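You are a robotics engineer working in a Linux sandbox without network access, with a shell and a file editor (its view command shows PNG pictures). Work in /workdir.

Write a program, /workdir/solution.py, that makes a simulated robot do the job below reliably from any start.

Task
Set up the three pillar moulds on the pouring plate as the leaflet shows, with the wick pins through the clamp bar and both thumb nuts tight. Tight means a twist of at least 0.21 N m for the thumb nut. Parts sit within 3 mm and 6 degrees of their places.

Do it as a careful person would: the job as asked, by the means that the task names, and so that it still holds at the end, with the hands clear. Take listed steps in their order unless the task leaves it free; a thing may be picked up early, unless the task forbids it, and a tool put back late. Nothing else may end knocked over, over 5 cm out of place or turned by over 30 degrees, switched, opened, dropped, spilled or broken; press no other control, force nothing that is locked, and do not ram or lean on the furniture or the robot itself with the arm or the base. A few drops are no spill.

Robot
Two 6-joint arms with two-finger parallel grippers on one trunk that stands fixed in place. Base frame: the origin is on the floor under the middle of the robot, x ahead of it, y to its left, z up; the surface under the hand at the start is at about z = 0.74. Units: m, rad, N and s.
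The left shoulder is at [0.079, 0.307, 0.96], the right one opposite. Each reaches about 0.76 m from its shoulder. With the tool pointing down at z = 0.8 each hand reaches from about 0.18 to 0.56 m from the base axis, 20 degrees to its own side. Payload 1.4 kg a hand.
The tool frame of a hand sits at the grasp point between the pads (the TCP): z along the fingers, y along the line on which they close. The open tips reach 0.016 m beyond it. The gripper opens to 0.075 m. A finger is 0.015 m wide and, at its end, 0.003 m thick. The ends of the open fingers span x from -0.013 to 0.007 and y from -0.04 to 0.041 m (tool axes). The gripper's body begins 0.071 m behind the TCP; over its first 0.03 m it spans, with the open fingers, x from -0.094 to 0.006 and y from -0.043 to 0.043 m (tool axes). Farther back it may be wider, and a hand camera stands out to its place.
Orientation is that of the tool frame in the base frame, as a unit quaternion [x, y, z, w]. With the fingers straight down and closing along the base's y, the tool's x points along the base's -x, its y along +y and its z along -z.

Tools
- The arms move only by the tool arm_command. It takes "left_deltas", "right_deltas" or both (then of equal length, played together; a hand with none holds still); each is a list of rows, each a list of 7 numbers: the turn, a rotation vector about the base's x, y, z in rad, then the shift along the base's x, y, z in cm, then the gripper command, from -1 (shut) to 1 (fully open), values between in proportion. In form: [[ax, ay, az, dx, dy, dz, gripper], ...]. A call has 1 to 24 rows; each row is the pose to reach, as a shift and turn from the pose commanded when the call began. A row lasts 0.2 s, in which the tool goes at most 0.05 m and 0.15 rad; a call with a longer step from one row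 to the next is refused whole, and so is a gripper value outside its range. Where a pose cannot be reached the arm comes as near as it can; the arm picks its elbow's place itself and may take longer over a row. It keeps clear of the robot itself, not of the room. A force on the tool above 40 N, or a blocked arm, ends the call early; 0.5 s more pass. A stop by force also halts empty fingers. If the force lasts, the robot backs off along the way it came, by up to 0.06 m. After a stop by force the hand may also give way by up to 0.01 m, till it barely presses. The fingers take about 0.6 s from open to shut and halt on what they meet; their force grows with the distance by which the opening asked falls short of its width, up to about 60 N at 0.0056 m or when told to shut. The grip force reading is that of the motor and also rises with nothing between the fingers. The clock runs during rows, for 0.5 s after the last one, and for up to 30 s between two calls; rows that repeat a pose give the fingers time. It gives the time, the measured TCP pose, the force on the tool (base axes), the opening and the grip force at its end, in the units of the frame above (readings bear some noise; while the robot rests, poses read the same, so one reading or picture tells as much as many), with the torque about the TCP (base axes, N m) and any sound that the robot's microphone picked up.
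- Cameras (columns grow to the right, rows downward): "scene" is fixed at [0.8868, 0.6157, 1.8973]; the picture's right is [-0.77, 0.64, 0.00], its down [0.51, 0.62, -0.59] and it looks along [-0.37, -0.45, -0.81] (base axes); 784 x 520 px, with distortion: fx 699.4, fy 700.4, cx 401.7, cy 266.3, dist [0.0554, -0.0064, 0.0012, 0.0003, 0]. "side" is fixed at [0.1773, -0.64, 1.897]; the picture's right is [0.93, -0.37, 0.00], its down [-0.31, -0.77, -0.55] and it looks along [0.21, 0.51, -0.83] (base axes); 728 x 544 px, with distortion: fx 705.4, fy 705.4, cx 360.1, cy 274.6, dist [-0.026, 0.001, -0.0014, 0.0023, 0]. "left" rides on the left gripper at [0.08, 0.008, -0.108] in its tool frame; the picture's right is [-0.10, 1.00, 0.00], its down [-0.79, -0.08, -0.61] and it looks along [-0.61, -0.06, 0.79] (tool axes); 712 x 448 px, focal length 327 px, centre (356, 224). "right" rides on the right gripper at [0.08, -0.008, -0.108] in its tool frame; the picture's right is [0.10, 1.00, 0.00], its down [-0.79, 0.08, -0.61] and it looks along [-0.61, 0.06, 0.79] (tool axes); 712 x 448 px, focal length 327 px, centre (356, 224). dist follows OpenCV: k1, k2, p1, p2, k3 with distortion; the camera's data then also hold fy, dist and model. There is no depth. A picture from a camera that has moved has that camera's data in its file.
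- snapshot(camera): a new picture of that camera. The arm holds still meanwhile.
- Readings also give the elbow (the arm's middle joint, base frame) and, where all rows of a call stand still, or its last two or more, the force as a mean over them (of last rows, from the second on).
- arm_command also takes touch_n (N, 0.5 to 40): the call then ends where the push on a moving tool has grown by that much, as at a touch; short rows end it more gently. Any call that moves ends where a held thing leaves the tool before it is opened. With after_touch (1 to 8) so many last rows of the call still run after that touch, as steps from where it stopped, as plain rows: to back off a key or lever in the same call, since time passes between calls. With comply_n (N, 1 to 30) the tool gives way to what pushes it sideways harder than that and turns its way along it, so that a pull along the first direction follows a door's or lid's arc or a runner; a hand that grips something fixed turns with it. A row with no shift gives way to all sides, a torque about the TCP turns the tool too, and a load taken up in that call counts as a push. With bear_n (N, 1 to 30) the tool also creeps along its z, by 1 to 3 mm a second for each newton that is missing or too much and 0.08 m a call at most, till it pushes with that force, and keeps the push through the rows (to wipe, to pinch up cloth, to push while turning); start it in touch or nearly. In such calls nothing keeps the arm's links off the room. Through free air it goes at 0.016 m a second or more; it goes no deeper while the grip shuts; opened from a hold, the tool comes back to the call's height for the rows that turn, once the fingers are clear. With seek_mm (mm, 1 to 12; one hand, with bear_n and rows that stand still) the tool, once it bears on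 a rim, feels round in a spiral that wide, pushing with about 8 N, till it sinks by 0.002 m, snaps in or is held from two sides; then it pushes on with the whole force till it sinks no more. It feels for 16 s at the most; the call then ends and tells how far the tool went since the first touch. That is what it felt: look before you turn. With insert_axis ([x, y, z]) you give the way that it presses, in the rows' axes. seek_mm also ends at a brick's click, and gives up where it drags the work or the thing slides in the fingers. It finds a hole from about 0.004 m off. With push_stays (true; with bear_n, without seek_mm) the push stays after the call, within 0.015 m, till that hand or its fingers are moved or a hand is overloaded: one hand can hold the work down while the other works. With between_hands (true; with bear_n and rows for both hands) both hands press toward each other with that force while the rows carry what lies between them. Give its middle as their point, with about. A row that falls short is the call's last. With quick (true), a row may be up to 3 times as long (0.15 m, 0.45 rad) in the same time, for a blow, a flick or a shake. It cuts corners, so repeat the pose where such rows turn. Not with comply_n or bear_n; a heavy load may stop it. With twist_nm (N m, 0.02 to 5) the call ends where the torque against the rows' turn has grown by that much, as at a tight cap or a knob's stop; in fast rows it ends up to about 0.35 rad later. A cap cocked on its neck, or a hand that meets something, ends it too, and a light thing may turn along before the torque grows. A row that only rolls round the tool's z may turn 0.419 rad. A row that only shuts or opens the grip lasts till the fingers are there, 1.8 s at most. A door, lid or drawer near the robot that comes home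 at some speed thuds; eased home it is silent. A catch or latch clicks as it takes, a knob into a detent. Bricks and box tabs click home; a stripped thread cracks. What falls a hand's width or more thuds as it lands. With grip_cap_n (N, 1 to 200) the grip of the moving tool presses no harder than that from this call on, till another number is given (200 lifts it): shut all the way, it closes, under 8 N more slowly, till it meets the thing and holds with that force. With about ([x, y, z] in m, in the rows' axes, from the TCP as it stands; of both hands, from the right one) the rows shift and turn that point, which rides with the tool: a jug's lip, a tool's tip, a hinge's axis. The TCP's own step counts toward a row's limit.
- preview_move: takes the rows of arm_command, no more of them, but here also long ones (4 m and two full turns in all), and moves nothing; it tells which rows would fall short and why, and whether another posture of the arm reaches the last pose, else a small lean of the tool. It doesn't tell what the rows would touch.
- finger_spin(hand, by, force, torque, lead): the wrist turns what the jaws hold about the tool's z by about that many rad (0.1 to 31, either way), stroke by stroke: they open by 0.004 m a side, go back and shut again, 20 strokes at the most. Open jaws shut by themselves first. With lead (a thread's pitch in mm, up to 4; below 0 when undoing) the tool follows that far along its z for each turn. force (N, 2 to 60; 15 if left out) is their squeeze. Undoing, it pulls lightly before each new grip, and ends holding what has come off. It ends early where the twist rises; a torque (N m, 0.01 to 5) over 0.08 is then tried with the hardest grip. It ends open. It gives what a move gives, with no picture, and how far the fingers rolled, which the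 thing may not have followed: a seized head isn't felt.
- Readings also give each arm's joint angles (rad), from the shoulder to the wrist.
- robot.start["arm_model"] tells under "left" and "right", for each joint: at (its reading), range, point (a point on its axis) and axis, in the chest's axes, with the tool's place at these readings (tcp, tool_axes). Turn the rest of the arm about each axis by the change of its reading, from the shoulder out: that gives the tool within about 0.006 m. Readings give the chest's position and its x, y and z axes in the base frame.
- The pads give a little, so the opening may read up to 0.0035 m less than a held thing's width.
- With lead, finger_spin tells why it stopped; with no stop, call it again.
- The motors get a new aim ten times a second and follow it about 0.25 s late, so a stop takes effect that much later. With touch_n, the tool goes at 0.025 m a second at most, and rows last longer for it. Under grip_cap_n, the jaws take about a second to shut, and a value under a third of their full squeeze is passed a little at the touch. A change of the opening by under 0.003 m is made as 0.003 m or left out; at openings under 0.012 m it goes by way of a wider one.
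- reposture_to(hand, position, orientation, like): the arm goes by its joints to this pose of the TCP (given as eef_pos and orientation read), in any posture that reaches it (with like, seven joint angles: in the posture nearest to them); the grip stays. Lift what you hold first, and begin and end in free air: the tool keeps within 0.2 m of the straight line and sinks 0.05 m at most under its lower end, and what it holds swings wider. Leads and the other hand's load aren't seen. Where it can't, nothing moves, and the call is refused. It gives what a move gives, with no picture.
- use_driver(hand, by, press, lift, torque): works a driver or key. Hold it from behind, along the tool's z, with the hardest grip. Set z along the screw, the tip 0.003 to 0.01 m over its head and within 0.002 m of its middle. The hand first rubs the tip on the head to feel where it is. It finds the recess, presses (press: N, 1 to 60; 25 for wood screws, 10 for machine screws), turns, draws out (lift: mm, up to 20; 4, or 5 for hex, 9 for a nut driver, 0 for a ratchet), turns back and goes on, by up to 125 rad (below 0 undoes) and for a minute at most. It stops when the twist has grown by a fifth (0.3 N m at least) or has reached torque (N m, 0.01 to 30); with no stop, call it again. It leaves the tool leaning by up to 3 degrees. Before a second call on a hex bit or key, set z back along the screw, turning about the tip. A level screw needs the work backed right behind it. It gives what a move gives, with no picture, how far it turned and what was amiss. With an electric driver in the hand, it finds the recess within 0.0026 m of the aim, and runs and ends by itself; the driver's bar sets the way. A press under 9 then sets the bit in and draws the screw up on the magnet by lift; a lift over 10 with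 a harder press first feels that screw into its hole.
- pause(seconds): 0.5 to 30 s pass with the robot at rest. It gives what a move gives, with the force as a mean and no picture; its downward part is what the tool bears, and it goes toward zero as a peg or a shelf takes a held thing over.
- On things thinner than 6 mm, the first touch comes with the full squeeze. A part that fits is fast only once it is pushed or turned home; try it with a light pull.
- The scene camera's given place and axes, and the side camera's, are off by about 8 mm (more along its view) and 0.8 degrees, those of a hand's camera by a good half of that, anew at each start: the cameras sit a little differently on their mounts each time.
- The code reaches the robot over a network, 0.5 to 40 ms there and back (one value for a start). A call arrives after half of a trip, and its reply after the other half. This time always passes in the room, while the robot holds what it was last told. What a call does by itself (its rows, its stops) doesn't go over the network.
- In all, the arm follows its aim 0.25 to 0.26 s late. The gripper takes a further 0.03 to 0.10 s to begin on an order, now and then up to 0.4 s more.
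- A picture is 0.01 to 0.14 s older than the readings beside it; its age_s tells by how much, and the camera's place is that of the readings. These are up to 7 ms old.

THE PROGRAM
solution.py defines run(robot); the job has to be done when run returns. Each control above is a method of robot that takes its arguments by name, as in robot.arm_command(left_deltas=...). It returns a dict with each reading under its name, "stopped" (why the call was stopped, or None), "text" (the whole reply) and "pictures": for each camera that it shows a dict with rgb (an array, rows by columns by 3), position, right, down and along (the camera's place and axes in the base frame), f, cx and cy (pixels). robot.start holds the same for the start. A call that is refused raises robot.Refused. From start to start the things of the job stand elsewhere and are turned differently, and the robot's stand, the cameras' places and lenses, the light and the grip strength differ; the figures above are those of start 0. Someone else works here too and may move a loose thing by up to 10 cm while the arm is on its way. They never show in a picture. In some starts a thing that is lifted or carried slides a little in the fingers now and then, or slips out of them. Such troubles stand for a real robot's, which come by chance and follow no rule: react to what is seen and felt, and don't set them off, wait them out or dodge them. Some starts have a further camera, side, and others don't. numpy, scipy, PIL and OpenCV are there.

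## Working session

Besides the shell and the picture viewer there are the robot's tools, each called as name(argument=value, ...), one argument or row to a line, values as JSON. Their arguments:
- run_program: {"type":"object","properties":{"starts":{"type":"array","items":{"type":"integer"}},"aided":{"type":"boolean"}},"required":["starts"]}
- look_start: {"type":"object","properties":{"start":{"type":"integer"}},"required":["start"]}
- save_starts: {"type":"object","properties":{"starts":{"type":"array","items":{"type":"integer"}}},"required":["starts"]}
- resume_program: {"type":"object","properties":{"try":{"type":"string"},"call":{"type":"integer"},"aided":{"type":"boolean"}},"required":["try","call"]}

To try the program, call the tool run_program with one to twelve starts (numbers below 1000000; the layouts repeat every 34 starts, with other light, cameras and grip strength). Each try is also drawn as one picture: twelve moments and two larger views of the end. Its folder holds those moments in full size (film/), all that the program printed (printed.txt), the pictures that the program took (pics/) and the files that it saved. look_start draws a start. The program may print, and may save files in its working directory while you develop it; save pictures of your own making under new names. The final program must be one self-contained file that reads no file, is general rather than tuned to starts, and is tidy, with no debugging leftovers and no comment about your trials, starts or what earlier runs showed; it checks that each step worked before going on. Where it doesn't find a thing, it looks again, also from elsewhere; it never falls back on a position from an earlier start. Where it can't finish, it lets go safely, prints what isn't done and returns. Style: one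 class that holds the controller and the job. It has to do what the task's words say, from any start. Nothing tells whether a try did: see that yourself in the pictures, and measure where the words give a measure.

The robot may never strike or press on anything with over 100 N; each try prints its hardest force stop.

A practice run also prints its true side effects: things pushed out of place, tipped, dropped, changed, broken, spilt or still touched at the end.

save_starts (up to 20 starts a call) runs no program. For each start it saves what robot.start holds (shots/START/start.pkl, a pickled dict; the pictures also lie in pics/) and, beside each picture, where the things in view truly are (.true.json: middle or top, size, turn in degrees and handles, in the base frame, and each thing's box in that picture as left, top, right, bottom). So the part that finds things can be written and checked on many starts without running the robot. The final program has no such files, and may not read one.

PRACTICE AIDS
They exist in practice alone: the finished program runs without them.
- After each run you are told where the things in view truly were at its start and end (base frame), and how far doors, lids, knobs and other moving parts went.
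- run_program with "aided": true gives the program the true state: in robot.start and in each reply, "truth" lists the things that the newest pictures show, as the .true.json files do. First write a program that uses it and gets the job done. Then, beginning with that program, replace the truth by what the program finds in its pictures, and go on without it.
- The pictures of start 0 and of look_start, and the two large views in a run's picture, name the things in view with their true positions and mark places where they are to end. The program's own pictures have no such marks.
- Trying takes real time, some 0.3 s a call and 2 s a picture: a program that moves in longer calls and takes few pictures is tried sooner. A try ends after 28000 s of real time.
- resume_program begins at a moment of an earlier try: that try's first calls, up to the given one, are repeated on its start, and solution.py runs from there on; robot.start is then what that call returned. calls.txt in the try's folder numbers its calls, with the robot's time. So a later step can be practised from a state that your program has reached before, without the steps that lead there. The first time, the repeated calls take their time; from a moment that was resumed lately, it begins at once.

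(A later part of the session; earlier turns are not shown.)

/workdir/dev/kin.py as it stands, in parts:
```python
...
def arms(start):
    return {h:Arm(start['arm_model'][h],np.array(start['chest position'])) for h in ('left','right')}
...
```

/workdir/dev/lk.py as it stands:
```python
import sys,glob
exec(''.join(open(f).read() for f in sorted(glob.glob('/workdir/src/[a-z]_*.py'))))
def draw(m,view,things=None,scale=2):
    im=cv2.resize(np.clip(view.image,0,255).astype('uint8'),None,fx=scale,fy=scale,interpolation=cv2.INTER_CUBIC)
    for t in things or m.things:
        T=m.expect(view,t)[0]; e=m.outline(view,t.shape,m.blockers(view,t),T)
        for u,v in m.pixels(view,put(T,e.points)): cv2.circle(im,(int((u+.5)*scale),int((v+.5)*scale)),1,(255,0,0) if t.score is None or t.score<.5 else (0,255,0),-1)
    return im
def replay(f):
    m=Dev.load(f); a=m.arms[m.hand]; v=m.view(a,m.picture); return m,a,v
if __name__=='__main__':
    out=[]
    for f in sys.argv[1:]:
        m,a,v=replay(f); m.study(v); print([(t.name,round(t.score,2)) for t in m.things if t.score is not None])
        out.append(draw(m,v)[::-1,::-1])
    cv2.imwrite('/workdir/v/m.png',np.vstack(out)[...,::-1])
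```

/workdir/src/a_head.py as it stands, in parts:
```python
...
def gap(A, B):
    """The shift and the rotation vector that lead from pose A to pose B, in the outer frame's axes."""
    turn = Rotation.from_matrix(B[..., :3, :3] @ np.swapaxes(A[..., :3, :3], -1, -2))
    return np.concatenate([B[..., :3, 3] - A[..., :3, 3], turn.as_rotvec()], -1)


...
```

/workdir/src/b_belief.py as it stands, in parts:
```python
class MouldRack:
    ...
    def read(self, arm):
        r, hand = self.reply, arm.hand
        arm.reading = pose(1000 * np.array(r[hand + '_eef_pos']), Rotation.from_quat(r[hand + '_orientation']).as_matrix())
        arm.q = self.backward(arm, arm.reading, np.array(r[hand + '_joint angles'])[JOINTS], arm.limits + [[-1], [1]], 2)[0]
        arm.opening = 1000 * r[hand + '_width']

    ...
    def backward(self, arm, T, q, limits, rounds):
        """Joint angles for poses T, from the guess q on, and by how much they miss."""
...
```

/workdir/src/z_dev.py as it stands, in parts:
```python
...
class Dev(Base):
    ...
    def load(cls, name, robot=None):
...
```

```bash
cat /tmp/top.txt; cat /tmp/fake_all.txt; cd /workdir; grep CHECKPOINT runs/030_*/printed.txt
```

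```text
top - 23:04:50 up  3:34,  0 users,  load average: 0.93, 0.48, 0.21
Tasks: 94 total, 4 running, 90 sleep, 0 d-sleep, 0 stopped, 0 zombie
%Cpu(s):100.0 us,  0.0 sy,  0.0 ni,  0.0 id,  0.0 wa,  0.0 hi,  0.0 si,  0.0 st 
MiB Mem :   3984.7 total,   3244.6 free,    657.5 used,    303.5 buff/cache     
MiB Swap:      0.0 total,      0.0 free,      0.0 used.   3327.2 avail Mem 

  PID USER      PR  NI    VIRT    RES    SHR S  %CPU  %MEM     TIME+ COMMAND
 4688 agent     20   0  510120 129216  50644 R  74.1   3.2   0:18.56 python3.13
 4706 agent     20   0  505512 124556  50740 R  74.1   3.1   0:19.80 python3.13
 4697 agent     20   0  536756 155812  50848 R  54.3   3.8   0:18.81 python3.13
    1 root      10 -10   69496  16584  10072 S   0.0   0.4   0:43.45 process_a+
    2 root      20   0       0      0      0 S   0.0   0.0   0:00.00 kthreadd
    3 root      20   0       0      0      0 S   0.0   0.0   0:00.00 pool_work+
    4 root       0 -20       0      0      0 I   0.0   0.0   0:00.00 kworker/R+
    5 root       0 -20       0      0      0 I   0.0   0.0   0:00.00 kworker/R+
    6 root       0 -20       0      0      0 I   0.0   0.0   0:00.00 kworker/R+
    7 root       0 -20       0      0      0 I   0.0   0.0   0:00.00 kworker/R+
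    8 root       0 -20       0      0      0 I   0.0   0.0   0:00.00 kworker/R+
   10 root       0 -20       0      0      0 I   0.0   0.0   0:00.00 kworker/0+
   13 root       0 -20       0      0      0 I   0.0   0.0   0:00.00 kworker/R+
0 [514.  45.] pull 0 calls 331 t 632.5 cpu 34 hsL50 rsL20 ssL30 wpL10 wpL20 wpL30 htL40 rtR40 stR30 cbL30 ccL50 ccR20 tnR50 tnR20 ~L10/150 ~R30/120 ~L10/150 ~R30/120 ~L10/150
1 [558. 180.] pull 48 calls 333 t 616.7 cpu 40 ppL10 hsL0 rsL0 ssL20 wpL10 wpL30 wpL20 htL10 rtL40 stL30 cbL0 ccL30 ccL20 tnL40 tnR30 ~L10/150 ~L30/120 ~L10/150 ~L30/120 ~L10/150
2 [509. 180.] pull 0 calls 327 t 605.1 cpu 25 hsL0 rsL0 ssL10 wpL20 wpL10 wpL20 htL10 rtL40 stL30 cbL0 ccL30 ccL20 tnL40 tnR30 ~L10/150 ~L30/120 ~L10/150 ~L30/120 ~L10/150
3 [417. 254.] pull 0 calls 319 t 598.9 cpu 26 hsL0 rsL0 ssL0 wpL10 wpL0 wpL0 htL0 rtL10 stL0 cbL0 ccL0 ccL0 tnL10 tnL20 ~L0/150 ~L0/150 ~L0/150 ~L0/150 ~L0/150
4 [504. 202.] pull 0 calls 325 t 606.9 cpu 25 hsL0 rsL0 ssL10 wpL20 wpL10 wpL20 htL10 rtL30 stL20 cbL0 ccL20 ccL20 tnL30 tnR40 ~L10/150 ~L20/120 ~L10/150 ~L20/120 ~L10/150
5 [560. 183.] pull 48 calls 333 t 609.3 cpu 24 ppL10 hsL0 rsL0 ssL20 wpL10 wpL30 wpL20 htL10 rtL40 stL30 cbL20 ccL30 ccL20 tnL40 tnR30 ~L10/150 ~L30/120 ~L10/150 ~L30/120 ~L10/150
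Stopped, as the clamp bar is out of reach. Not done: clamp bar on; collar on the left stud; collar on the right stud; thumb nut on the left stud; thumb nut on the right stud; left nut run down; right nut run down; left nut tight; right nut tight; left nut checked
6 [551. 145.] pull 12 calls 142 t 243.4 cpu 67 ppL10 hsL50 rsL10 ssL20 wpL10 wpL30 wpL20 htL40 rtL50 stL30 <<the clamp bar is out of reach>> <<the clamp bar is out of reach>> <<the clamp bar is out of reach>> <<the clamp bar is out of reach>> <<the clamp bar is out of reach>> <<the clamp bar is out of reach>>
7 [458.  67.] pull 0 calls 332 t 658.8 cpu 19 hsL0 rsL0 ssL10 wpL10 wpL10 wpL20 htL20 rtR30 stR30 cbL10 ccL40 ccR10 tnL50 tnR20 ~L0/150 ~R10/150 ~L0/150 ~R10/150 ~L0/150
8 [507. 189.] pull 0 calls 326 t 604.8 cpu 20 hsL0 rsL0 ssL10 wpL20 wpL10 wpL20 htL10 rtL30 stL20 cbL0 ccL20 ccL20 tnL30 tnR30 ~L10/150 ~L30/120 ~L10/150 ~L30/120 ~L10/150
9 [456.  97.] pull 0 calls 340 t 664.8 cpu 20 hsL0 rsL0 ssL10 wpL10 wpL0 wpL20 htL20 rtR40 stR30 cbL10 ccL30 ccR20 tnL40 tnR20 ~L0/150 ~R20/120 ~L0/150 ~R20/120 ~L0/150
Stopped, as the clamp bar is out of reach. Not done: clamp bar on; collar on the left stud; collar on the right stud; thumb nut on the left stud; thumb nut on the right stud; left nut run down; right nut run down; left nut tight; right nut tight; left nut checked
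10 [557. 148.] pull 12 calls 141 t 241.7 cpu 66 ppL20 hsL50 rsL10 ssL20 wpL20 wpL30 wpL20 htL40 rtL50 stL30 <<the clamp bar is out of reach>> <<the clamp bar is out of reach>> <<the clamp bar is out of reach>> <<the clamp bar is out of reach>> <<the clamp bar is out of reach>> <<the clamp bar is out of reach>>
runs/030_start0/printed.txt:CHECKPOINT stage 1 call 29 t=77.1 cpu=31 clock=23:05:24
runs/030_start0/printed.txt:CHECKPOINT stage 2 call 29 t=77.1 cpu=31 clock=23:05:24
runs/030_start23/printed.txt:CHECKPOINT stage 1 call 28 t=69.5 cpu=23 clock=23:05:10
runs/030_start23/printed.txt:CHECKPOINT stage 2 call 63 t=135.7 cpu=31 clock=23:06:27
runs/030_start23/printed.txt:CHECKPOINT stage 3 call 106 t=194.6 cpu=37 clock=23:07:39
runs/030_start23/printed.txt:CHECKPOINT stage 4 call 135 t=236.6 cpu=41 clock=23:08:33
runs/030_start5/printed.txt:CHECKPOINT stage 1 call 26 t=57.3 cpu=20 clock=23:04:56
```

```bash
cd /workdir; grep -v "^   truth" runs/030_start23/printed.txt | cut -c1-190 | sed -n 1,140p
```

```text
STEP 0 parts found
  look 3 left t=9.8 [0. 0. 0.] [0. 0. 0.]  0.0 
  finds [('plate', 0.68, [570.0, 281.0]), ('plate', 0.68, [569.0, 281.0]), ('plate', 0.54, [561.0, 281.0])] 5
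  look 5 left t=16.2 [-5.2 -4.9 -0.3] [-0.4  0.   1.9] ppl0.68 0.2 
  finds [('clamp bar', 0.74, [435.0, 270.0]), ('clamp bar', 0.74, [435.0, 270.0]), ('round seal', 0.72, [407.0, 531.0]), ('hexagon tube', 0.71, [391.0, 71.0]), ('hexagon tube', 0.71, [391.0,
  look 7 left t=24.3 [-0.   0.2 -1. ] [-0.2  0.2  0.5] ppl0.64 0.2 
  finds [('square tube', 0.69, [492.0, 69.0]), ('square seal', 0.55, [599.0, 526.0])] 13
  look 9 left t=28.7 [-0.4 -0.2  0.3] [-0.1 -0.1  0.2] ppl0.65 0.1 
  finds [] 14
  look 11 left t=31.5 [ 0.1  0.9 -0.6] [-0.1  0.1  0.1] ppl0.63 sse0.56 0.2 
  finds [('wick pin', 0.69, [604.0, 617.0])] 16
  look 13 left t=35.2 [-0.7 -1.1 -0.1] [-0.1  0.2  0.1] ppl0.68 sse0.57 wpi0.72 0.1 
  finds [] 18
  look 15 left t=39.5 [0.8 0.6 0.7] [ 0.  -0.3 -0.3] ppl0.65 sse0.55 wpi0.70 0.1 
  finds [('wick pin', 0.72, [506.0, 619.0]), ('wick pin', 0.7, [406.0, 622.0]), ('wick pin', 0.7, [506.0, 619.0]), ('wick pin', 0.7, [406.0, 622.0]), ('hexagon seal', 0.7, [503.0, 529.0]), (
  look 17 left t=43.7 [ 0.3  0.9 -0.1] [-0.  -0.1  0.1] ppl0.65 rse0.68 wpi0.69 wpi0.73 hse0.68 0.2 
  finds [] 20
  look 19 left t=48.3 [ 0.1  0.1 -0. ] [ 0.2 -0.1  0.5] ppl0.68 cba0.75 rse0.71 wpi0.73 0.2 
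  finds [] 21
  look 21 left t=52.4 [-0.4  0.8  0.5] [ 0.1  0.2 -0.2] ppl0.65 cba0.69 stu0.68 0.1 
  finds [('round tube', 0.71, [593.0, 68.0]), ('collar', 0.69, [456.0, -19.0])] 22
  look 23 left t=55.6 [-0.8  0.3 -0.2] [ 0.2 -0.1 -0.2] rtu0.72 0.1 
  finds [('thumb nut', 0.7, [596.0, -24.0])] 22
  look 28 right t=69.5 [-3.9  2.1  1.3] [-1.   0.1  0. ] ppl0.63 cba0.74 htu0.64 stu0.66 rtu0.61 cco0.66 0.5 
  finds [('collar', 0.68, [390.0, -19.0]), ('thumb nut', 0.64, [526.0, -23.0])] 23
CHECKPOINT stage 1 call 28 t=69.5 cpu=23 clock=23:05:10
STEP 1 plate within reach
 grasp clamp bar 1.4 left 0
  look 33 left t=88.7 [-0.1 -0.7  0.1] [ 0.2 -0.1  0.2] ppl0.61 cba0.74 0.2 
  look 35 left t=90.5 [-0.2 -0.8 -0. ] [ 0.1 -0.1 -0.2] ppl0.61 cba0.74 0.2 
  jaws 21.4 32.5
  look 41 left t=105.1 [-0.1 -0.6  0.9] [-0.  -0.1  0.2] ppl0.63 cba0.74 0.2  slid [ 0.3  0.  -0.2] [0.  0.3 0.1]
  look 47 left t=112.8 [-0.   0.6 -0.7] [-0.1 -0.2  0.2] ppl0.64 cba0.70 0.4 
   cmp clamp bar [390.2 302.2 757.1] [-5.8  2.2  0.1] 88.9 88.0 tilt 0 rel [  -1.3 -169.1    6. ]
 grasp plate 0.4 left 10
  look 49 left t=118.4 [-1.1  1.  -1. ] [ 0.3 -0.1 -0.1] ppl0.63 sse0.57 rtu0.64 0.3 
  look 51 left t=120.3 [-0.3  0.7 -0.8] [ 0.1 -0.1 -0.1] ppl0.61 0.2 
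  jaws 64.8 32.6
  look 63 left t=135.7 [-0.7 -0.5  0.4] [-0.2  0.  -0.2] ppl0.64 sse0.54 rtu0.71 0.5 
   cmp plate [502.4 299.7 822.3] [-6.6  4.7  0.3] -90.9 -91.0 tilt 0 rel [-0.  0. 71.]
CHECKPOINT stage 2 call 63 t=135.7 cpu=31 clock=23:06:27
STEP 2 hexagon seal at the hexagon pocket
 grasp hexagon seal 2.3 left 50
  look 65 left t=141.7 [0.2 0.3 2.3] [-0.1  0.1  0.1] ppl0.63 rse0.71 sse0.68 wpi0.71 wpi0.72 wpi0.71 hse0.69 0.3 
  look 67 left t=143.6 [-0.2 -0.  -0.2] [ 0.  -0.   0.1] ppl0.62 rse0.71 sse0.70 wpi0.70 wpi0.66 hse0.70 0.2 
  jaws 44.4 6.4
 TROUBLE 70 147.8 RuntimeError('the grip on the hexagon seal failed')
 grasp hexagon seal 2.3 left 50
  look 73 left t=151.3 [-0.8  1.3 -0.2] [-0.1  0.2  0.2] ppl0.63 rse0.70 sse0.69 wpi0.70 wpi0.72 wpi0.70 hse0.71 0.3 
  look 75 left t=153.2 [ 1.  -1.4 -0.3] [ 0.  -0.1 -0.2] ppl0.64 rse0.71 sse0.69 wpi0.72 wpi0.67 hse0.68 0.2 
  settle True 4 [[-0.1, 0.6, -0.3]] sag [ 1. -1. -2.  2.  1. -0.] fr [3. 7. 3. 4. 4. 4.]
  jaws 44.0 6.4
 TROUBLE 81 159.6 RuntimeError('the grip on the hexagon seal failed')
 grasp hexagon seal 2.3 left 50
  look 84 left t=163.1 [-1.1  0.9  0.7] [-0.1  0.1  0.2] ppl0.64 rse0.68 sse0.69 wpi0.69 wpi0.71 wpi0.71 hse0.69 0.3 
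  look 86 left t=165.0 [ 0.7 -0.7 -0.3] [ 0.1 -0.1 -0.2] ppl0.62 rse0.70 sse0.70 wpi0.72 wpi0.68 hse0.70 0.2 
  jaws 34.7 13.9
  look 92 left t=180.1 [-0.3  0.8  0. ] [-0.1 -0.   0.2] ppl0.57 sse0.65 wpi0.70 wpi0.70 hse0.56 0.3  slid [-0.9  0.  -0.1] [-0.   0.2  0. ]
  look 94 left t=181.8 [ 0.1  0.4 -0.1] [-0.1  0.  -0.1] ppl0.57 sse0.68 wpi0.66 wpi0.69 hse0.58 0.3  slid [-0.  -0.   0.1] [ 0. -0. -0.]
    off [-1.1 -1.3 -2.1] [ 0.  -0.1 -0.2] [[0.4, 0.0, 6.1]]
  look 100 left t=187.5 [0.2 0.2 1.5] [ 0.2 -0.1  0.1] ppl0.61 sse0.68 wpi0.67 wpi0.69 hse0.56 0.3  slid [ 0.  -0.   0.1] [ 0.   0.2 -0. ]
    off [0.  0.1 0.3] [ 0.  -0.2 -0.2] [[0.4, 0.0, 6.1]]
    off [-6.6 -2.7 -7.5] [-0.5  1.5 -0.2] [[-2.6, -0.6, 17.7]]
  look 106 left t=194.6 [-0.6 -1.  -1.2] [-0.1  0.3 -0.1] ppl0.60 rse0.73 sse0.63 wpi0.68 wpi0.71 hse0.70 0.3 
   cmp hexagon seal [503.1 377.3 773.5] [-6.9  4.3  0.5] 29.4 -91.0 tilt 0 rel [-78.    0.1  22. ]
    off [ 0.2 -0.2  0.4] [ 0.1 -0.   0.1] []
CHECKPOINT stage 3 call 106 t=194.6 cpu=37 clock=23:07:39
STEP 3 round seal at the round pocket
 grasp round seal 0.3 left 0
  look 108 left t=199.7 [ 0.4 -1.  -0.6] [ 0.2 -0.2 -0.1] ppl0.63 rse0.70 wpi0.69 wpi0.71 hse0.71 0.2 
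  look 110 left t=201.5 [0.2 0.2 0.5] [-0.1 -0.1  0. ] ppl0.56 cba0.58 rse0.69 wpi0.70 0.1 
  jaws 41.7 8.7
  look 116 left t=217.6 [ 0.   0.9 -1.1] [-0.   0.   0.2] ppl0.65 cba0.70 rse0.67 wpi0.73 hse0.64 0.4  slid [-0.8 -0.1  0.3] [-0.  -0.2 -0. ]
  look 118 left t=219.4 [-0.5 -0.2  0.3] [0. 0. 0.] ppl0.64 cba0.70 rse0.68 wpi0.73 hse0.64 0.3  slid [-0. -0.  0.] [-0. -0. -0.]
  settle True 8 [[-0.1, -0.6, -1.3], [-0.1, -0.6, -1.3]] sag [ 1. -2. -7.  4. -0. -0.] fr [2. 8. 2. 4. 4. 3.]
    off [ 1.2  2.1 -1.2] [ 0.3 -0.3  0.1] [[0.5, 1.6, 6.1]]
  look 129 left t=229.0 [-0.3 -1.   1. ] [-0.1 -0.  -0.1] ppl0.62 cba0.71 rse0.66 wpi0.73 0.3  slid [ 0.5 -0.   0.2] [0.  2.2 0.1]
    off [ 1.3 -0.2 -0.4] [-1.8  0.7 -0.1] [[0.5, 1.6, 6.1]]
   ! 130 230.7 None {'left hand out of reach, approached as far as the arm can': "row 1 (row 1: the arm can't take that pose from this posture; short by 0.0 m and 0.052 rad)"} [505. 301. 793
    off [-1.1  0.4 -4.9] [-0.7 -1.3 -0.1] [[0.5, 0.0, 26.5]]
  look 135 left t=236.6 [-0.1 -0.  -1.1] [ 0.1  0.  -0. ] ppl0.66 cba0.67 rse0.70 wpi0.74 hse0.70 0.3 
   cmp round seal [502.1 300.  773.5] [-5.9  4.   0.5] 59.5 -71.0 tilt 1 rel [-1. -1. 22.]
    off [-0.5  0.9  0.3] [-0.5  0.  -0. ] []
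CHECKPOINT stage 4 call 135 t=236.6 cpu=41 clock=23:08:33
STEP 4 square seal at the square pocket
 grasp square seal 1.8 left 30
  look 137 left t=242.6 [-0.1 -1.   0.4] [-0.1  0.1  0.1] sse0.71 wpi0.70 0.1 
  look 139 left t=244.3 [-1.   1.6 -0.5] [ 0.  -0.   0.1] sse0.69 wpi0.71 0.1 
  settle False 14 [[-5.3, -1.3, -13.6]] sag [ 23.  54. -60.  60.  -9.  11.] fr [ 4. 15. 12.  8.  5.  3.]
 TROUBLE 153 255.5 RuntimeError('the hand does not get round the square seal')
 grasp square seal 1.8 left 30
  FORGET square seal [603. 528. 751.] 0.24011679915665401
  look 156 left t=259.4 [ 1.1 -1.5 -0.1] [-0.1  0.  -0.2] ppl0.42 sse0.24 wpi0.70 0.1 
  FORGET square seal [603. 528. 751.] 0.24011679915665401
 TROUBLE 156 259.4 RuntimeError('the square seal is not where it was')
  look 158 left t=262.4 [-1.6  0.2  0.4] [0.1 0.  0.2] ppl0.70 wpi0.71 wpi0.72 0.1 
  finds [('square seal', 0.7, [597.0, 519.0]), ('square seal', 0.7, [597.0, 519.0])] 43
 grasp square seal 1.7 left 30
  look 160 left t=265.6 [ 1.5 -1.1  0.1] [ 0.  -0.1 -0.2] ppl0.59 wpi0.67 wpi0.63 sse0.69 0.2 
  look 162 left t=267.2 [-1.   2.   0.2] [-0.  -0.   0.1] wpi0.67 sse0.29 0.2 
  FORGET square seal [597. 520. 751.] 0.28911943148009245
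 TROUBLE 162 267.2 RuntimeError('the square seal is not where it was')
  look 165 left t=272.0 [-0.  -0.7 -0.4] [-0.  0. -0.] ppl0.69 wpi0.71 wpi0.73 0.1 
  finds [('square seal', 0.68, [607.0, 521.0]), ('square seal', 0.68, [607.0, 521.0])] 44
 grasp square seal 1.8 left 30
  look 167 left t=275.7 [ 1.1 -1.1  0.2] [-0.   0.  -0.2] ppl0.47 wpi0.69 sse0.70 0.1 
  look 169 left t=277.2 [-0.2  0.6  0.1] [0.  0.  0.1] wpi0.70 sse0.30 0.2 
  FORGET square seal [608. 521. 751.] 0.30129995716955466
 TROUBLE 169 277.2 RuntimeError('the square seal is not where it was')
  look 172 left t=284.9 [-1.4  0.1 -0.2] [-0. -0.  0.] ppl0.69 wpi0.71 wpi0.71 0.1 
  finds [('square seal', 0.7, [617.0, 519.0]), ('square seal', 0.7, [617.0, 519.0])] 46
 grasp square seal 2.2 left 40
  look 174 left t=291.0 [ 0.1 -0.6  1. ] [ 0.1 -0.   0. ] ppl0.58 wpi0.68 sse0.70 0.1 
  look 176 left t=292.5 [-0.1  0.7 -0.7] [-0. -0. -0.] wpi0.68 sse0.65 0.3 
  settle False 14 [[-2.6, -1.5, -11.6]] sag [ 16.  26. -60.  60.   9.  10.] fr [ 4.  5. 12.  8.  5.  3.]
 TROUBLE 190 303.6 RuntimeError('the hand does not get round the square seal')
 grasp square seal 2.2 left 40
  look 193 left t=310.7 [-0.2 -0.3  0.4] [-0.   0.1 -0. ] ppl0.56 wpi0.70 sse0.39 0.2 
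  FORGET square seal [617. 519. 751.] 0.39429364393932476
 TROUBLE 193 310.7 RuntimeError('the square seal is not where it was')
FAILED square seal at the square pocket the square seal is not where it was
  look 195 left t=315.7 [-0.3 -0.3 -0.1] [ 0.1 -0.1  0.1] ppl0.71 wpi0.72 wpi0.70 0.1 
  finds [('square seal', 0.7, [611.0, 513.0]), ('square seal', 0.69, [611.0, 513.0])] 50
let go None 321.8
```

View /workdir/runs/030_start23/film.png

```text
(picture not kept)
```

```bash
cd /workdir; cat > dev/q1.py <<'EOF'
import sys,glob
exec(''.join(open(f).read() for f in sorted(glob.glob('/workdir/src/[a-z]_*.py'))))
for f in sys.argv[1:]:
    m=Dev.load(f); a=m.arms['left']
    qc=m.backward(a,a.aim,a.q,a.limits+[[-1],[1]],20)
    print(f,'q',a.q.round(3).tolist(),'cmd',qc[0].round(3).tolist(),qc[1],'sag',a.sag.round(3).tolist(),'off',a.offset.T.round(3).tolist(), m.reply['left_ft_force'])
    print(gap(a.aim,a.reading)[:3], m.reply['text'][:0])
print(a.limits)
EOF
python3 dev/q1.py runs/030_start23/{lk_137,lk_139,tr_153,lk_156,lk_162,lk_174,lk_176,tr_190}.pkl; sed -n 66,72p runs/030_start23/calls.txt | cut -c1-300; sed -n 138,146p runs/030_start23/calls.txt | cut -c1-300
```

```text
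runs/030_start23/lk_137.pkl q [-0.47, 0.912, 1.134, 0.588, 1.32, -0.471] cmd [-0.458, 0.945, 0.985, 0.705, 1.319, -0.465] 1.1590889740703875e-13 sag [0.006, 0.011, -0.06, 0.06, 0.001, 0.003] off [-0.001, 0.015, 0.01, 0.01, 0.026, 0.038] [0.0, -1.2, -0.2]
[-11.99   1.79 -21.57] 
runs/030_start23/lk_139.pkl q [-0.443, 1.104, 0.972, 0.569, 1.33, -0.454] cmd [-0.43, 1.14, 0.809, 0.706, 1.337, -0.441] 2.9299430479283235e-13 sag [0.008, 0.017, -0.06, 0.06, 0.002, 0.006] off [-0.0, 0.016, 0.009, 0.01, 0.026, 0.039] [-0.8, -1.2, -0.4]
[-10.09   2.89 -22.39] 
runs/030_start23/tr_153.pkl q [-0.43, 1.181, 0.868, 0.603, 1.337, -0.441] cmd [-0.402, 1.252, 0.739, 0.717, 1.322, -0.427] 4.866882775213958e-13 sag [0.023, 0.054, -0.06, 0.06, -0.009, 0.011] off [-0.001, 0.017, 0.008, 0.01, 0.026, 0.039] [-2.3, 1.5, 6.8]
[-3.76 19.37  6.8 ] 
runs/030_start23/lk_156.pkl q [-0.455, 0.955, 1.114, 0.618, 1.314, -0.468] cmd [-0.442, 0.962, 0.973, 0.739, 1.32, -0.455] 6.532558519224735e-13 sag [0.019, 0.035, -0.06, 0.06, -0.004, 0.011] off [-0.001, 0.017, 0.008, 0.01, 0.026, 0.039] [0.2, -0.1, 0.0]
[-11.89   1.88 -32.44] 
runs/030_start23/lk_162.pkl q [-0.402, 1.063, 1.094, 0.48, 1.457, -0.221] cmd [-0.387, 1.086, 0.973, 0.592, 1.458, -0.204] 2.1369801179560227e-13 sag [0.013, 0.03, -0.06, 0.06, -0.002, 0.011] off [-0.001, 0.018, 0.008, 0.011, 0.027, 0.04] [-0.3, -0.7, 2.3]
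[ -9.78   5.48 -17.6 ] 
runs/030_start23/lk_174.pkl q [-0.528, 0.988, 1.164, 0.521, 1.043, -0.768] cmd [-0.517, 1.0, 1.047, 0.626, 1.042, -0.762] 4.264175714781197e-13 sag [0.012, 0.038, -0.06, 0.06, 0.0, 0.01] off [-0.001, 0.019, 0.006, 0.012, 0.026, 0.039] [-3.4, -2.1, 0.4]
[-10.35   1.2  -22.79] 
runs/030_start23/lk_176.pkl q [-0.483, 1.127, 1.015, 0.475, 1.064, -0.724] cmd [-0.462, 1.15, 0.893, 0.592, 1.073, -0.711] 2.588623552603382e-13 sag [0.014, 0.03, -0.06, 0.06, 0.002, 0.009] off [-0.001, 0.019, 0.006, 0.012, 0.026, 0.039] [0.0, 0.3, 0.7]
[ -8.79   7.78 -16.27] 
runs/030_start23/tr_190.pkl q [-0.463, 1.163, 0.951, 0.48, 1.076, -0.711] cmd [-0.451, 1.184, 0.832, 0.597, 1.091, -0.696] 2.5474697941826293e-13 sag [0.016, 0.026, -0.06, 0.06, 0.009, 0.01] off [-0.001, 0.019, 0.006, 0.012, 0.026, 0.039] [-0.2, 0.2, 0.4]
[ -5.53   3.37 -16.24] 
[[-2.58 -1.54  0.4  -1.54  0.03 -2.06]
 [ 3.02  2.06  3.05  1.54  3.11  2.06]]
66 143.6 s arm_command
67 143.7 s snapshot
68 144.9 s arm_command
69 146.6 s arm_command
70 147.8 s arm_command
71 149.7 s arm_command
72 151.3 s arm_command
138 244.3 s arm_command
139 244.3 s snapshot
140 245.4 s arm_command
141 246.5 s arm_command
142 247.2 s arm_command
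143 248.0 s arm_command
144 248.7 s arm_command
145 249.5 s arm_command
146 250.2 s arm_command
```

```bash
cd /workdir; python3 dev/lk.py runs/030_start5/lk_45.pkl runs/030_start0/lk_70.pkl; grep -v "^   truth" runs/030_start0/printed.txt | cut -c1-170 | sed -n 1,50p
```

```text
[('plate', np.float64(0.48)), ('square seal', np.float64(0.63)), ('round tube', np.float64(0.58))]
[('plate', np.float64(0.45)), ('hexagon seal', np.float64(0.45)), ('square seal', np.float64(0.58)), ('wick pin', np.float64(0.64))]
STEP 0 parts found
  look 3 left t=7.5 [0. 0. 0.] [0. 0. 0.]  0.0 
  finds [('plate', 0.6, [510.0, 36.0]), ('plate', 0.6, [510.0, 36.0])] 5
  look 5 left t=14.2 [-7.2 -2.7  0.5] [0.3 0.  2.3] ppl0.59 0.2 
  finds [('clamp bar', 0.7, [366.0, 64.0]), ('clamp bar', 0.69, [365.0, 64.0])] 10
  look 7 left t=21.9 [ 1.1  0.2 -0. ] [-0.3 -0.  -0.4] ppl0.62 cba0.70 0.1 
  finds [('hexagon seal', 0.57, [445.0, 273.0]), ('hexagon seal', 0.57, [445.0, 273.0])] 14
  look 9 left t=27.3 [ 1.5 -0.3  1.1] [-0.   0.1  0.1] ppl0.62 cba0.70 hse0.53 0.1 
  finds [('wick pin', 0.64, [443.0, 363.0]), ('wick pin', 0.63, [344.0, 361.0]), ('round seal', 0.6, [346.0, 272.0])] 16
  look 11 left t=32.6 [ 0.3  0.3 -1.1] [-0.1  0.2  0.3] ppl0.57 cba0.68 0.1 
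  finds [('square seal', 0.54, [545.0, 275.0]), ('square seal', 0.54, [545.0, 275.0])] 18
  look 16 right t=47.7 [-0.2 -5.6 -0.7] [-2.   0.8  1.1] ppl0.68 cba0.74 0.4 
  finds [] 21
  look 18 right t=51.9 [-4.   1.4  0.2] [ 0.  -0.  -0.2] ppl0.67 cba0.64 0.1 
  finds [] 24
  look 20 right t=56.5 [ 1.1 -1.2  0.4] [0.3 0.  0.4] ppl0.69 cba0.62 0.2 
  finds [('round tube', 0.71, [552.0, -186.0]), ('thumb nut', 0.69, [558.0, -276.0]), ('thumb nut', 0.68, [559.0, -276.0])] 26
  look 22 right t=60.8 [ 0.3 -0.2  0.2] [ 0.  -0.1 -0.2] ppl0.70 cba0.72 rtu0.64 0.1 
  finds [('square tube', 0.71, [452.0, -188.0]), ('square tube', 0.71, [452.0, -188.0]), ('thumb nut', 0.64, [488.0, -277.0])] 28
  look 24 right t=65.3 [ 0.2  0.4 -0.1] [ 0.3 -0.2  0.3] ppl0.70 cba0.70 rtu0.71 stu0.69 0.1 
  finds [('collar', 0.7, [419.0, -279.0]), ('collar', 0.69, [354.0, -280.0]), ('collar', 0.69, [354.0, -280.0]), ('hexagon tube', 0.68, [352.0, -190.0]), ('hexagon tube',
  look 26 right t=68.7 [0.4 0.  0.5] [-0.   0.1  0. ] ppl0.72 cba0.73 stu0.69 cco0.73 htu0.70 0.1 
  finds [] 31
  look 29 left t=77.1 [-0.5 -1.   0.6] [-0.2  0.1  0.1] ppl0.53 sse0.57 0.2 
  finds [('wick pin', 0.67, [542.0, 364.0])] 31
CHECKPOINT stage 1 call 29 t=77.1 cpu=31 clock=23:05:24
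STEP 1 plate within reach
CHECKPOINT stage 2 call 29 t=77.1 cpu=31 clock=23:05:24
STEP 2 hexagon seal at the hexagon pocket
 grasp hexagon seal 2.4 left 50
  look 31 left t=81.9 [-1.8  1.5  2. ] [-0.3 -0.3 -0.2] ppl0.58 cba0.73 hse0.59 wpi0.61 wpi0.55 rse0.61 sse0.56 wpi0.68 0.3 
  look 33 left t=83.7 [ 3.4 -1.7  0.5] [ 0.1  0.  -0.3] ppl0.50 cba0.73 hse0.55 wpi0.57 rse0.64 sse0.59 wpi0.62 0.3 
  jaws 43.2 7.1
 TROUBLE 36 87.6 RuntimeError('the grip on the hexagon seal failed')
 grasp hexagon seal 2.4 left 50
  look 39 left t=91.1 [ 0.5 -0.1 -0.3] [-0.  -0.1  0.1] ppl0.58 cba0.72 hse0.58 wpi0.60 wpi0.62 rse0.61 sse0.52 wpi0.66 0.3 
  look 41 left t=93.5 [ 1.1 -1.9 -0.1] [ 0.   0.  -0.1] ppl0.50 cba0.72 hse0.56 wpi0.55 rse0.64 sse0.58 wpi0.61 0.3 
  jaws 44.6 7.5
 TROUBLE 46 98.8 RuntimeError('the grip on the hexagon seal failed')
 grasp hexagon seal 2.4 left 50
  look 49 left t=102.3 [-0.5  1.2  0.2] [-0.  -0.1  0.2] ppl0.58 cba0.72 hse0.59 wpi0.60 wpi0.63 rse0.61 sse0.54 wpi0.67 0.2 
  look 51 left t=104.1 [ 0.7 -1.3 -0.2] [-0.   0.1 -0.2] ppl0.50 cba0.73 hse0.57 wpi0.55 rse0.64 sse0.59 wpi0.61 0.2 
  settle True 7 [[0.8, -0.2, 1.0]] sag [-2. -3. -0. -1. -2. -3.] fr [3. 5. 3. 3. 3. 2.]
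  jaws 33.8 13.1
  look 62 left t=120.3 [-0.5  0.   0.3] [ 0.1 -0.   0.2] ppl0.45 hse0.45 sse0.58 wpi0.61 0.3  slid [0. 0. 0.] [0. 0. 0.]
 TROUBLE 62 120.3 RuntimeError('the plate is not where it was')
  look 64 left t=125.5 [-0.3  0.  -0.9] [ 0.   0.2 -0.1] ppl0.56 cba0.67 hse0.43 0.3  slid [0. 0. 0.] [0. 0. 0.]
  look 66 left t=130.2 [-0.6 -0.1  0.3] [ 0.1 -0.   0.1] ppl0.46 hse0.45 sse0.58 wpi0.64 0.4  slid [0. 0. 0.] [0. 0. 0.]
 TROUBLE 66 130.2 RuntimeError('the plate is not where it was')
  look 68 left t=135.1 [ 0.  -0.4 -0.7] [-0.1  0.2 -0.1] ppl0.55 cba0.66 hse0.42 0.3  slid [0. 0. 0.] [0. 0. 0.]
```

View /workdir/v/m.png

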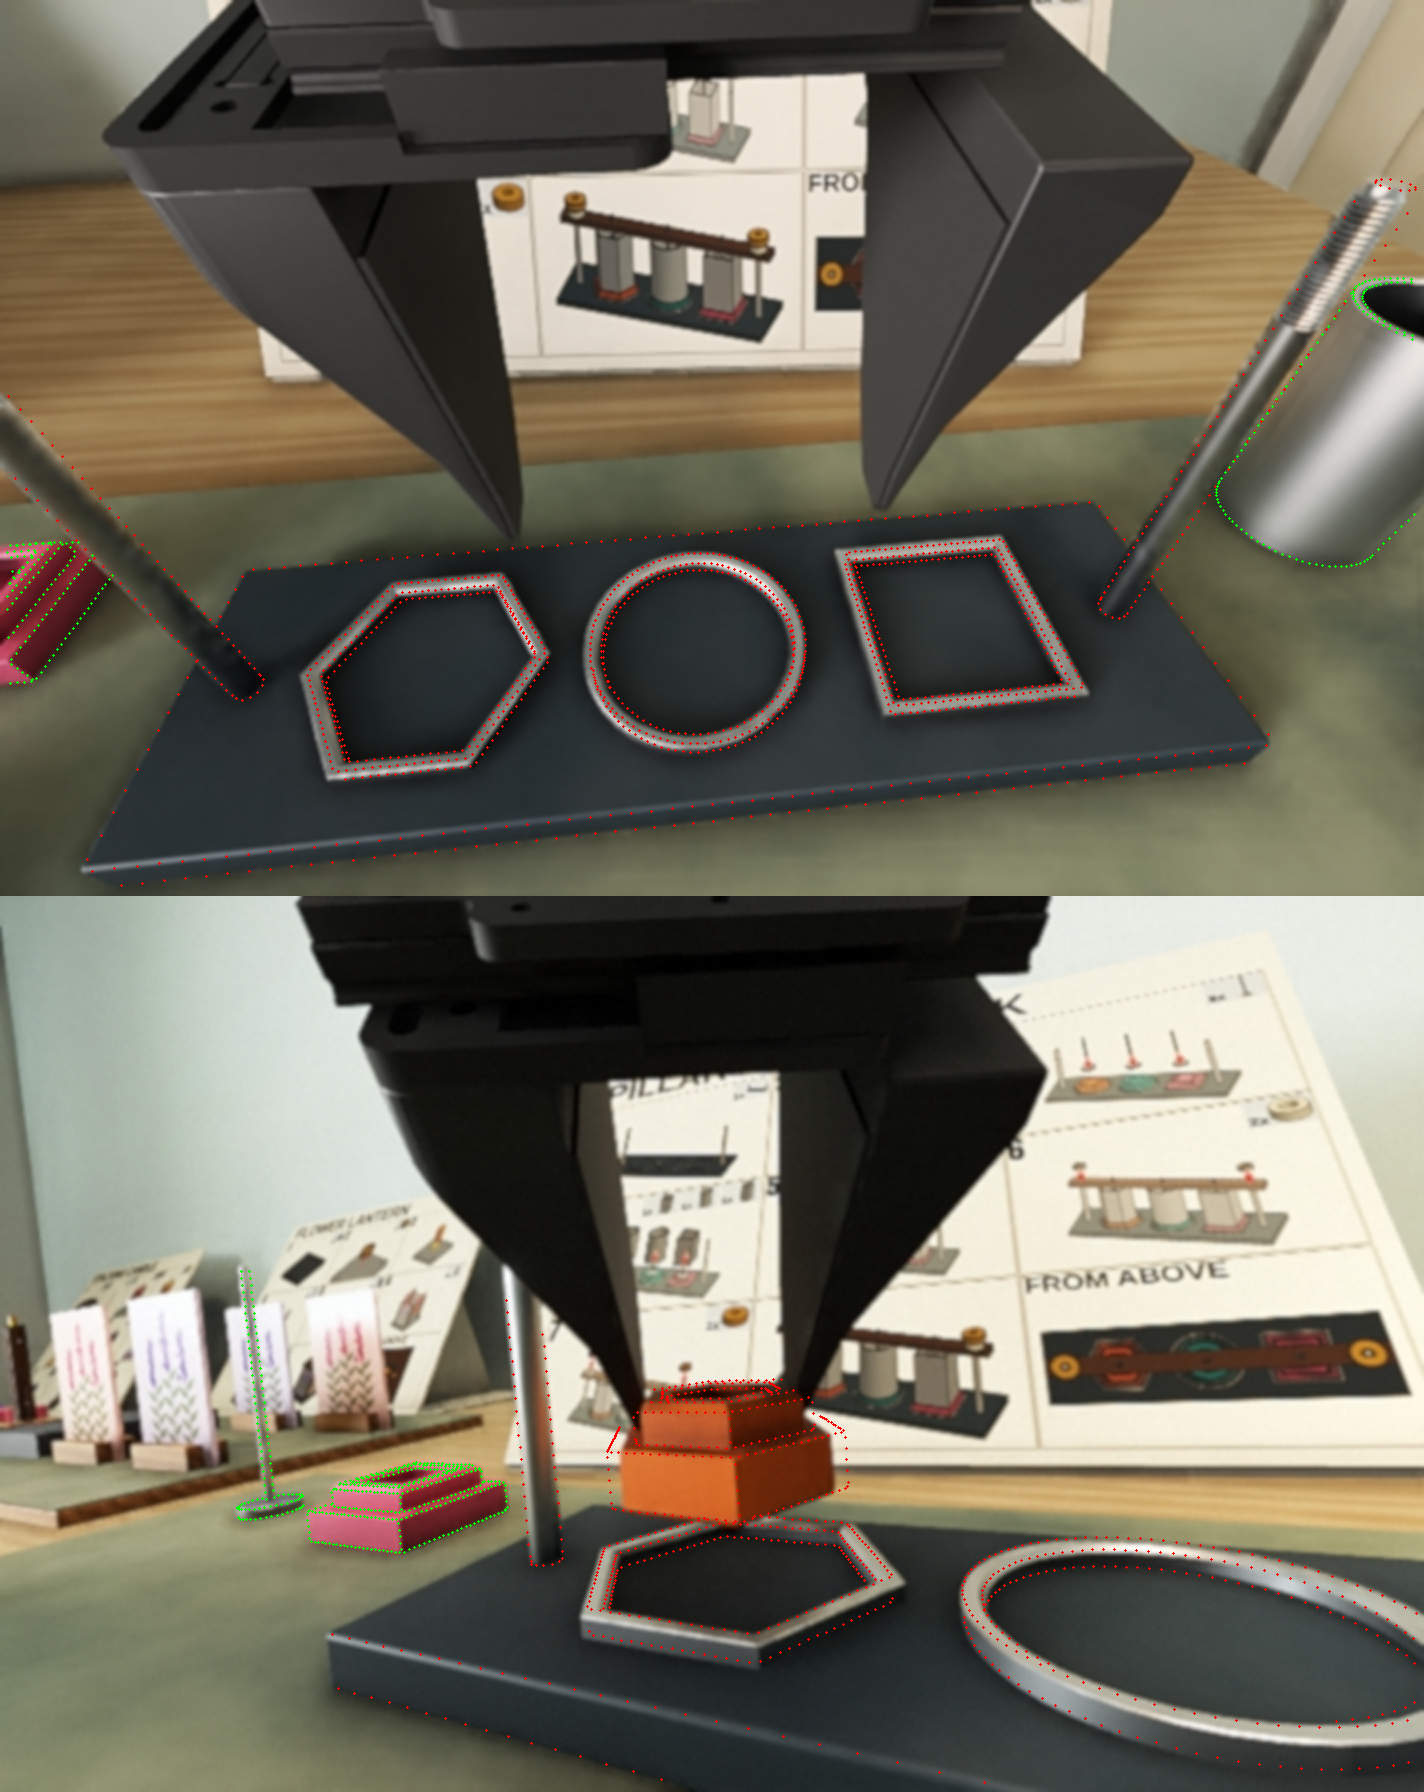

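```bash
cd /workdir; python3 dev/q1.py runs/030_start23/{lk_110,lk_116,lk_118,lk_129,lk_135}.pkl; grep "! 130" runs/030_start23/printed.txt; python3 - <<'EOF'
import sys,glob
exec(''.join(open(f).read() for f in sorted(glob.glob('/workdir/src/[a-z]_*.py'))))
for f in ['030_start23/lk_92','030_start23/lk_100','030_start23/lk_116','030_start23/lk_129','030_start0/lk_62','030_start0/lk_70']:
    m=Dev.load('runs/'+f+'.pkl'); print(f,m.arms['left'].opening,m.reply['left_finger_force'])
print(m.reply['text'])
EOF
cat /tmp/fake_all.txt | cut -c1-330 | tail -26
```

```text
runs/030_start23/lk_110.pkl q [-0.604, 0.895, 1.274, 0.956, 1.556, 0.062] cmd [-0.605, 0.902, 1.271, 0.957, 1.558, 0.061] 1.7201994284214815e-13 sag [0.002, -0.001, -0.005, 0.006, 0.002, 0.002] off [-0.0, 0.016, 0.009, 0.01, 0.026, 0.038] [-2.5, -1.6, 0.2]
[ 0.69 -0.32  1.96] 
runs/030_start23/lk_116.pkl q [-0.079, 0.903, 1.19, 1.036, 1.548, 0.921] cmd [-0.078, 0.91, 1.182, 1.035, 1.547, 0.922] 2.0638223274223395e-13 sag [-0.0, -0.002, -0.004, 0.003, 0.002, 0.0] off [-0.001, 0.016, 0.009, 0.01, 0.025, 0.038] [1.9, 0.6, -0.7]
[-1.81  0.42  1.1 ] 
runs/030_start23/lk_118.pkl q [-0.078, 0.91, 1.218, 0.995, 1.549, 0.921] cmd [-0.073, 0.922, 1.207, 1.0, 1.55, 0.927] 2.779339809037403e-13 sag [0.001, -0.0, -0.007, 0.006, 0.002, 0.001] off [-0.001, 0.016, 0.01, 0.01, 0.026, 0.039] [-0.2, -0.9, -0.2]
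[-0.43  2.06  2.65] 
runs/030_start23/lk_129.pkl q [-0.079, 0.933, 1.223, 0.962, 1.553, 0.921] cmd [-0.077, 0.977, 1.237, 0.952, 1.576, 0.923] 2.887004206075207e-13 sag [0.001, -0.002, -0.007, 0.004, -0.0, -0.0] off [-0.001, 0.016, 0.009, 0.01, 0.026, 0.039] [0.5, 1.6, 6.1]
[ 9.93 -2.47 22.52] 
runs/030_start23/lk_135.pkl q [-0.083, 0.713, 1.412, 0.914, 1.553, 0.924] cmd [-0.078, 0.716, 1.284, 1.026, 1.552, 0.924] 3.2410982362838977e-13 sag [0.002, 0.003, -0.048, 0.04, -0.001, 0.0] off [-0.001, 0.016, 0.01, 0.01, 0.026, 0.039] [-0.1, -0.6, -1.1]
[-11.62   1.29 -29.95] 
[[-2.58 -1.54  0.4  -1.54  0.03 -2.06]
 [ 3.02  2.06  3.05  1.54  3.11  2.06]]
   ! 130 230.7 None {'left hand out of reach, approached as far as the arm can': "row 1 (row 1: the arm can't take that pose from this posture; short by 0.0 m and 0.052 rad)"} [505. 301. 793.] 47.4
030_start23/lk_92 32.5 6.3
030_start23/lk_100 32.300000000000004 6.2
030_start23/lk_116 41.7 9.3
030_start23/lk_129 41.5 8.5
030_start0/lk_62 30.599999999999998 8.2
030_start0/lk_70 30.599999999999998 8.1
time_s: 139.9
left_eef_pos: [0.5055, 0.1169, 0.8125]
left_orientation: [-0.23, 0.88, 0.11, 0.402]
left_ft_force: [0.3, 0.9, 0.8]
left_wrist_torque: [-0.01, 0.06, -0.03]
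left_width: 0.0306
left_finger_force: 8.1
left_joint angles: [0.571, 0.688, 0.0, 1.731, 0.23, 2.307, 0.888]
left_elbow: [0.2181, 0.199, 1.1639]
right_eef_pos: [0.2456, -0.4578, 1.0325]
right_orientation: [0.339, 0.935, -0.034, 0.097]
right_ft_force: [0.1, 0.3, 0.5]
right_wrist_torque: [-0.02, -0.03, 0.0]
right_width: 0.075
right_finger_force: 0.1
right_joint angles: [-0.705, -0.108, 0.0, 1.702, 1.342, 1.567, -0.007]
right_elbow: [0.054, -0.294, 1.2219]
left joints allow a turn about the tool's z of: [2.967, -1.047]
chest position: [0.0, -0.0001, 0.96]
chest axes: [[1.0, 0.0, 0.0], [0.0, 1.0, 0.0], [0.0, 0.0, 1.0]]
0 [514.  45.] pull 0 calls 331 t 632.5 cpu 34 hsL50 rsL20 ssL30 wpL10 wpL20 wpL30 htL40 rtR40 stR30 cbL30 ccL50 ccR20 tnR50 tnR20 ~L10/150 ~R30/120 ~L10/150 ~R30/120 ~L10/150
1 [558. 180.] pull 48 calls 333 t 616.7 cpu 40 ppL10 hsL0 rsL0 ssL20 wpL10 wpL30 wpL20 htL10 rtL40 stL30 cbL0 ccL30 ccL20 tnL40 tnR30 ~L10/150 ~L30/120 ~L10/150 ~L30/120 ~L10/150
2 [509. 180.] pull 0 calls 327 t 605.1 cpu 25 hsL0 rsL0 ssL10 wpL20 wpL10 wpL20 htL10 rtL40 stL30 cbL0 ccL30 ccL20 tnL40 tnR30 ~L10/150 ~L30/120 ~L10/150 ~L30/120 ~L10/150
3 [417. 254.] pull 0 calls 319 t 598.9 cpu 26 hsL0 rsL0 ssL0 wpL10 wpL0 wpL0 htL0 rtL10 stL0 cbL0 ccL0 ccL0 tnL10 tnL20 ~L0/150 ~L0/150 ~L0/150 ~L0/150 ~L0/150
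4 [504. 202.] pull 0 calls 325 t 606.9 cpu 25 hsL0 rsL0 ssL10 wpL20 wpL10 wpL20 htL10 rtL30 stL20 cbL0 ccL20 ccL20 tnL30 tnR40 ~L10/150 ~L20/120 ~L10/150 ~L20/120 ~L10/150
5 [560. 183.] pull 48 calls 333 t 609.3 cpu 24 ppL10 hsL0 rsL0 ssL20 wpL10 wpL30 wpL20 htL10 rtL40 stL30 cbL20 ccL30 ccL20 tnL40 tnR30 ~L10/150 ~L30/120 ~L10/150 ~L30/120 ~L10/150
Stopped, as the clamp bar is out of reach. Not done: clamp bar on; collar on the left stud; collar on the right stud; thumb nut on the left stud; thumb nut on the right stud; left nut run down; right nut run down; left nut tight; right nut tight; left nut checked
6 [551. 145.] pull 12 calls 142 t 243.4 cpu 67 ppL10 hsL50 rsL10 ssL20 wpL10 wpL30 wpL20 htL40 rtL50 stL30 <<the clamp bar is out of reach>> <<the clamp bar is out of reach>> <<the clamp bar is out of reach>> <<the clamp bar is out of reach>> <<the clamp bar is out of reach>> <<the clamp bar is out of reach>>
7 [458.  67.] pull 0 calls 332 t 658.8 cpu 19 hsL0 rsL0 ssL10 wpL10 wpL10 wpL20 htL20 rtR30 stR30 cbL10 ccL40 ccR10 tnL50 tnR20 ~L0/150 ~R10/150 ~L0/150 ~R10/150 ~L0/150
8 [507. 189.] pull 0 calls 326 t 604.8 cpu 20 hsL0 rsL0 ssL10 wpL20 wpL10 wpL20 htL10 rtL30 stL20 cbL0 ccL20 ccL20 tnL30 tnR30 ~L10/150 ~L30/120 ~L10/150 ~L30/120 ~L10/150
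9 [456.  97.] pull 0 calls 340 t 664.8 cpu 20 hsL0 rsL0 ssL10 wpL10 wpL0 wpL20 htL20 rtR40 stR30 cbL10 ccL30 ccR20 tnL40 tnR20 ~L0/150 ~R20/120 ~L0/150 ~R20/120 ~L0/150
Stopped, as the clamp bar is out of reach. Not done: clamp bar on; collar on the left stud; collar on the right stud; thumb nut on the left stud; thumb nut on the right stud; left nut run down; right nut run down; left nut tight; right nut tight; left nut checked
10 [557. 148.] pull 12 calls 141 t 241.7 cpu 66 ppL20 hsL50 rsL10 ssL20 wpL20 wpL30 wpL20 htL40 rtL50 stL30 <<the clamp bar is out of reach>> <<the clamp bar is out of reach>> <<the clamp bar is out of reach>> <<the clamp bar is out of reach>> <<the clamp bar is out of reach>> <<the clamp bar is out of reach>>
11 [413. 242.] pull 0 calls 321 t 596.1 cpu 22 hsL0 rsL0 ssL0 wpL10 wpL0 wpL0 htL0 rtL10 stL0 cbL0 ccL0 ccL0 tnL10 tnL20 ~L0/150 ~L0/150 ~L0/150 ~L0/150 ~L0/150
12 [410. 125.] pull 0 calls 328 t 637.8 cpu 28 hsL0 rsL0 ssL0 wpL0 wpL0 wpL0 htL0 rtL30 stL20 cbL0 ccL20 ccL20 tnL30 tnR20 ~L0/150 ~R10/150 ~L0/150 ~R10/150 ~L0/150
13 [408. 230.] pull 0 calls 319 t 594.9 cpu 22 hsL0 rsL0 ssL0 wpL0 wpL0 wpL0 htL0 rtL10 stL0 cbL0 ccL0 ccL0 tnL10 tnL20 ~L0/150 ~L0/150 ~L0/150 ~L0/150 ~L0/150
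```

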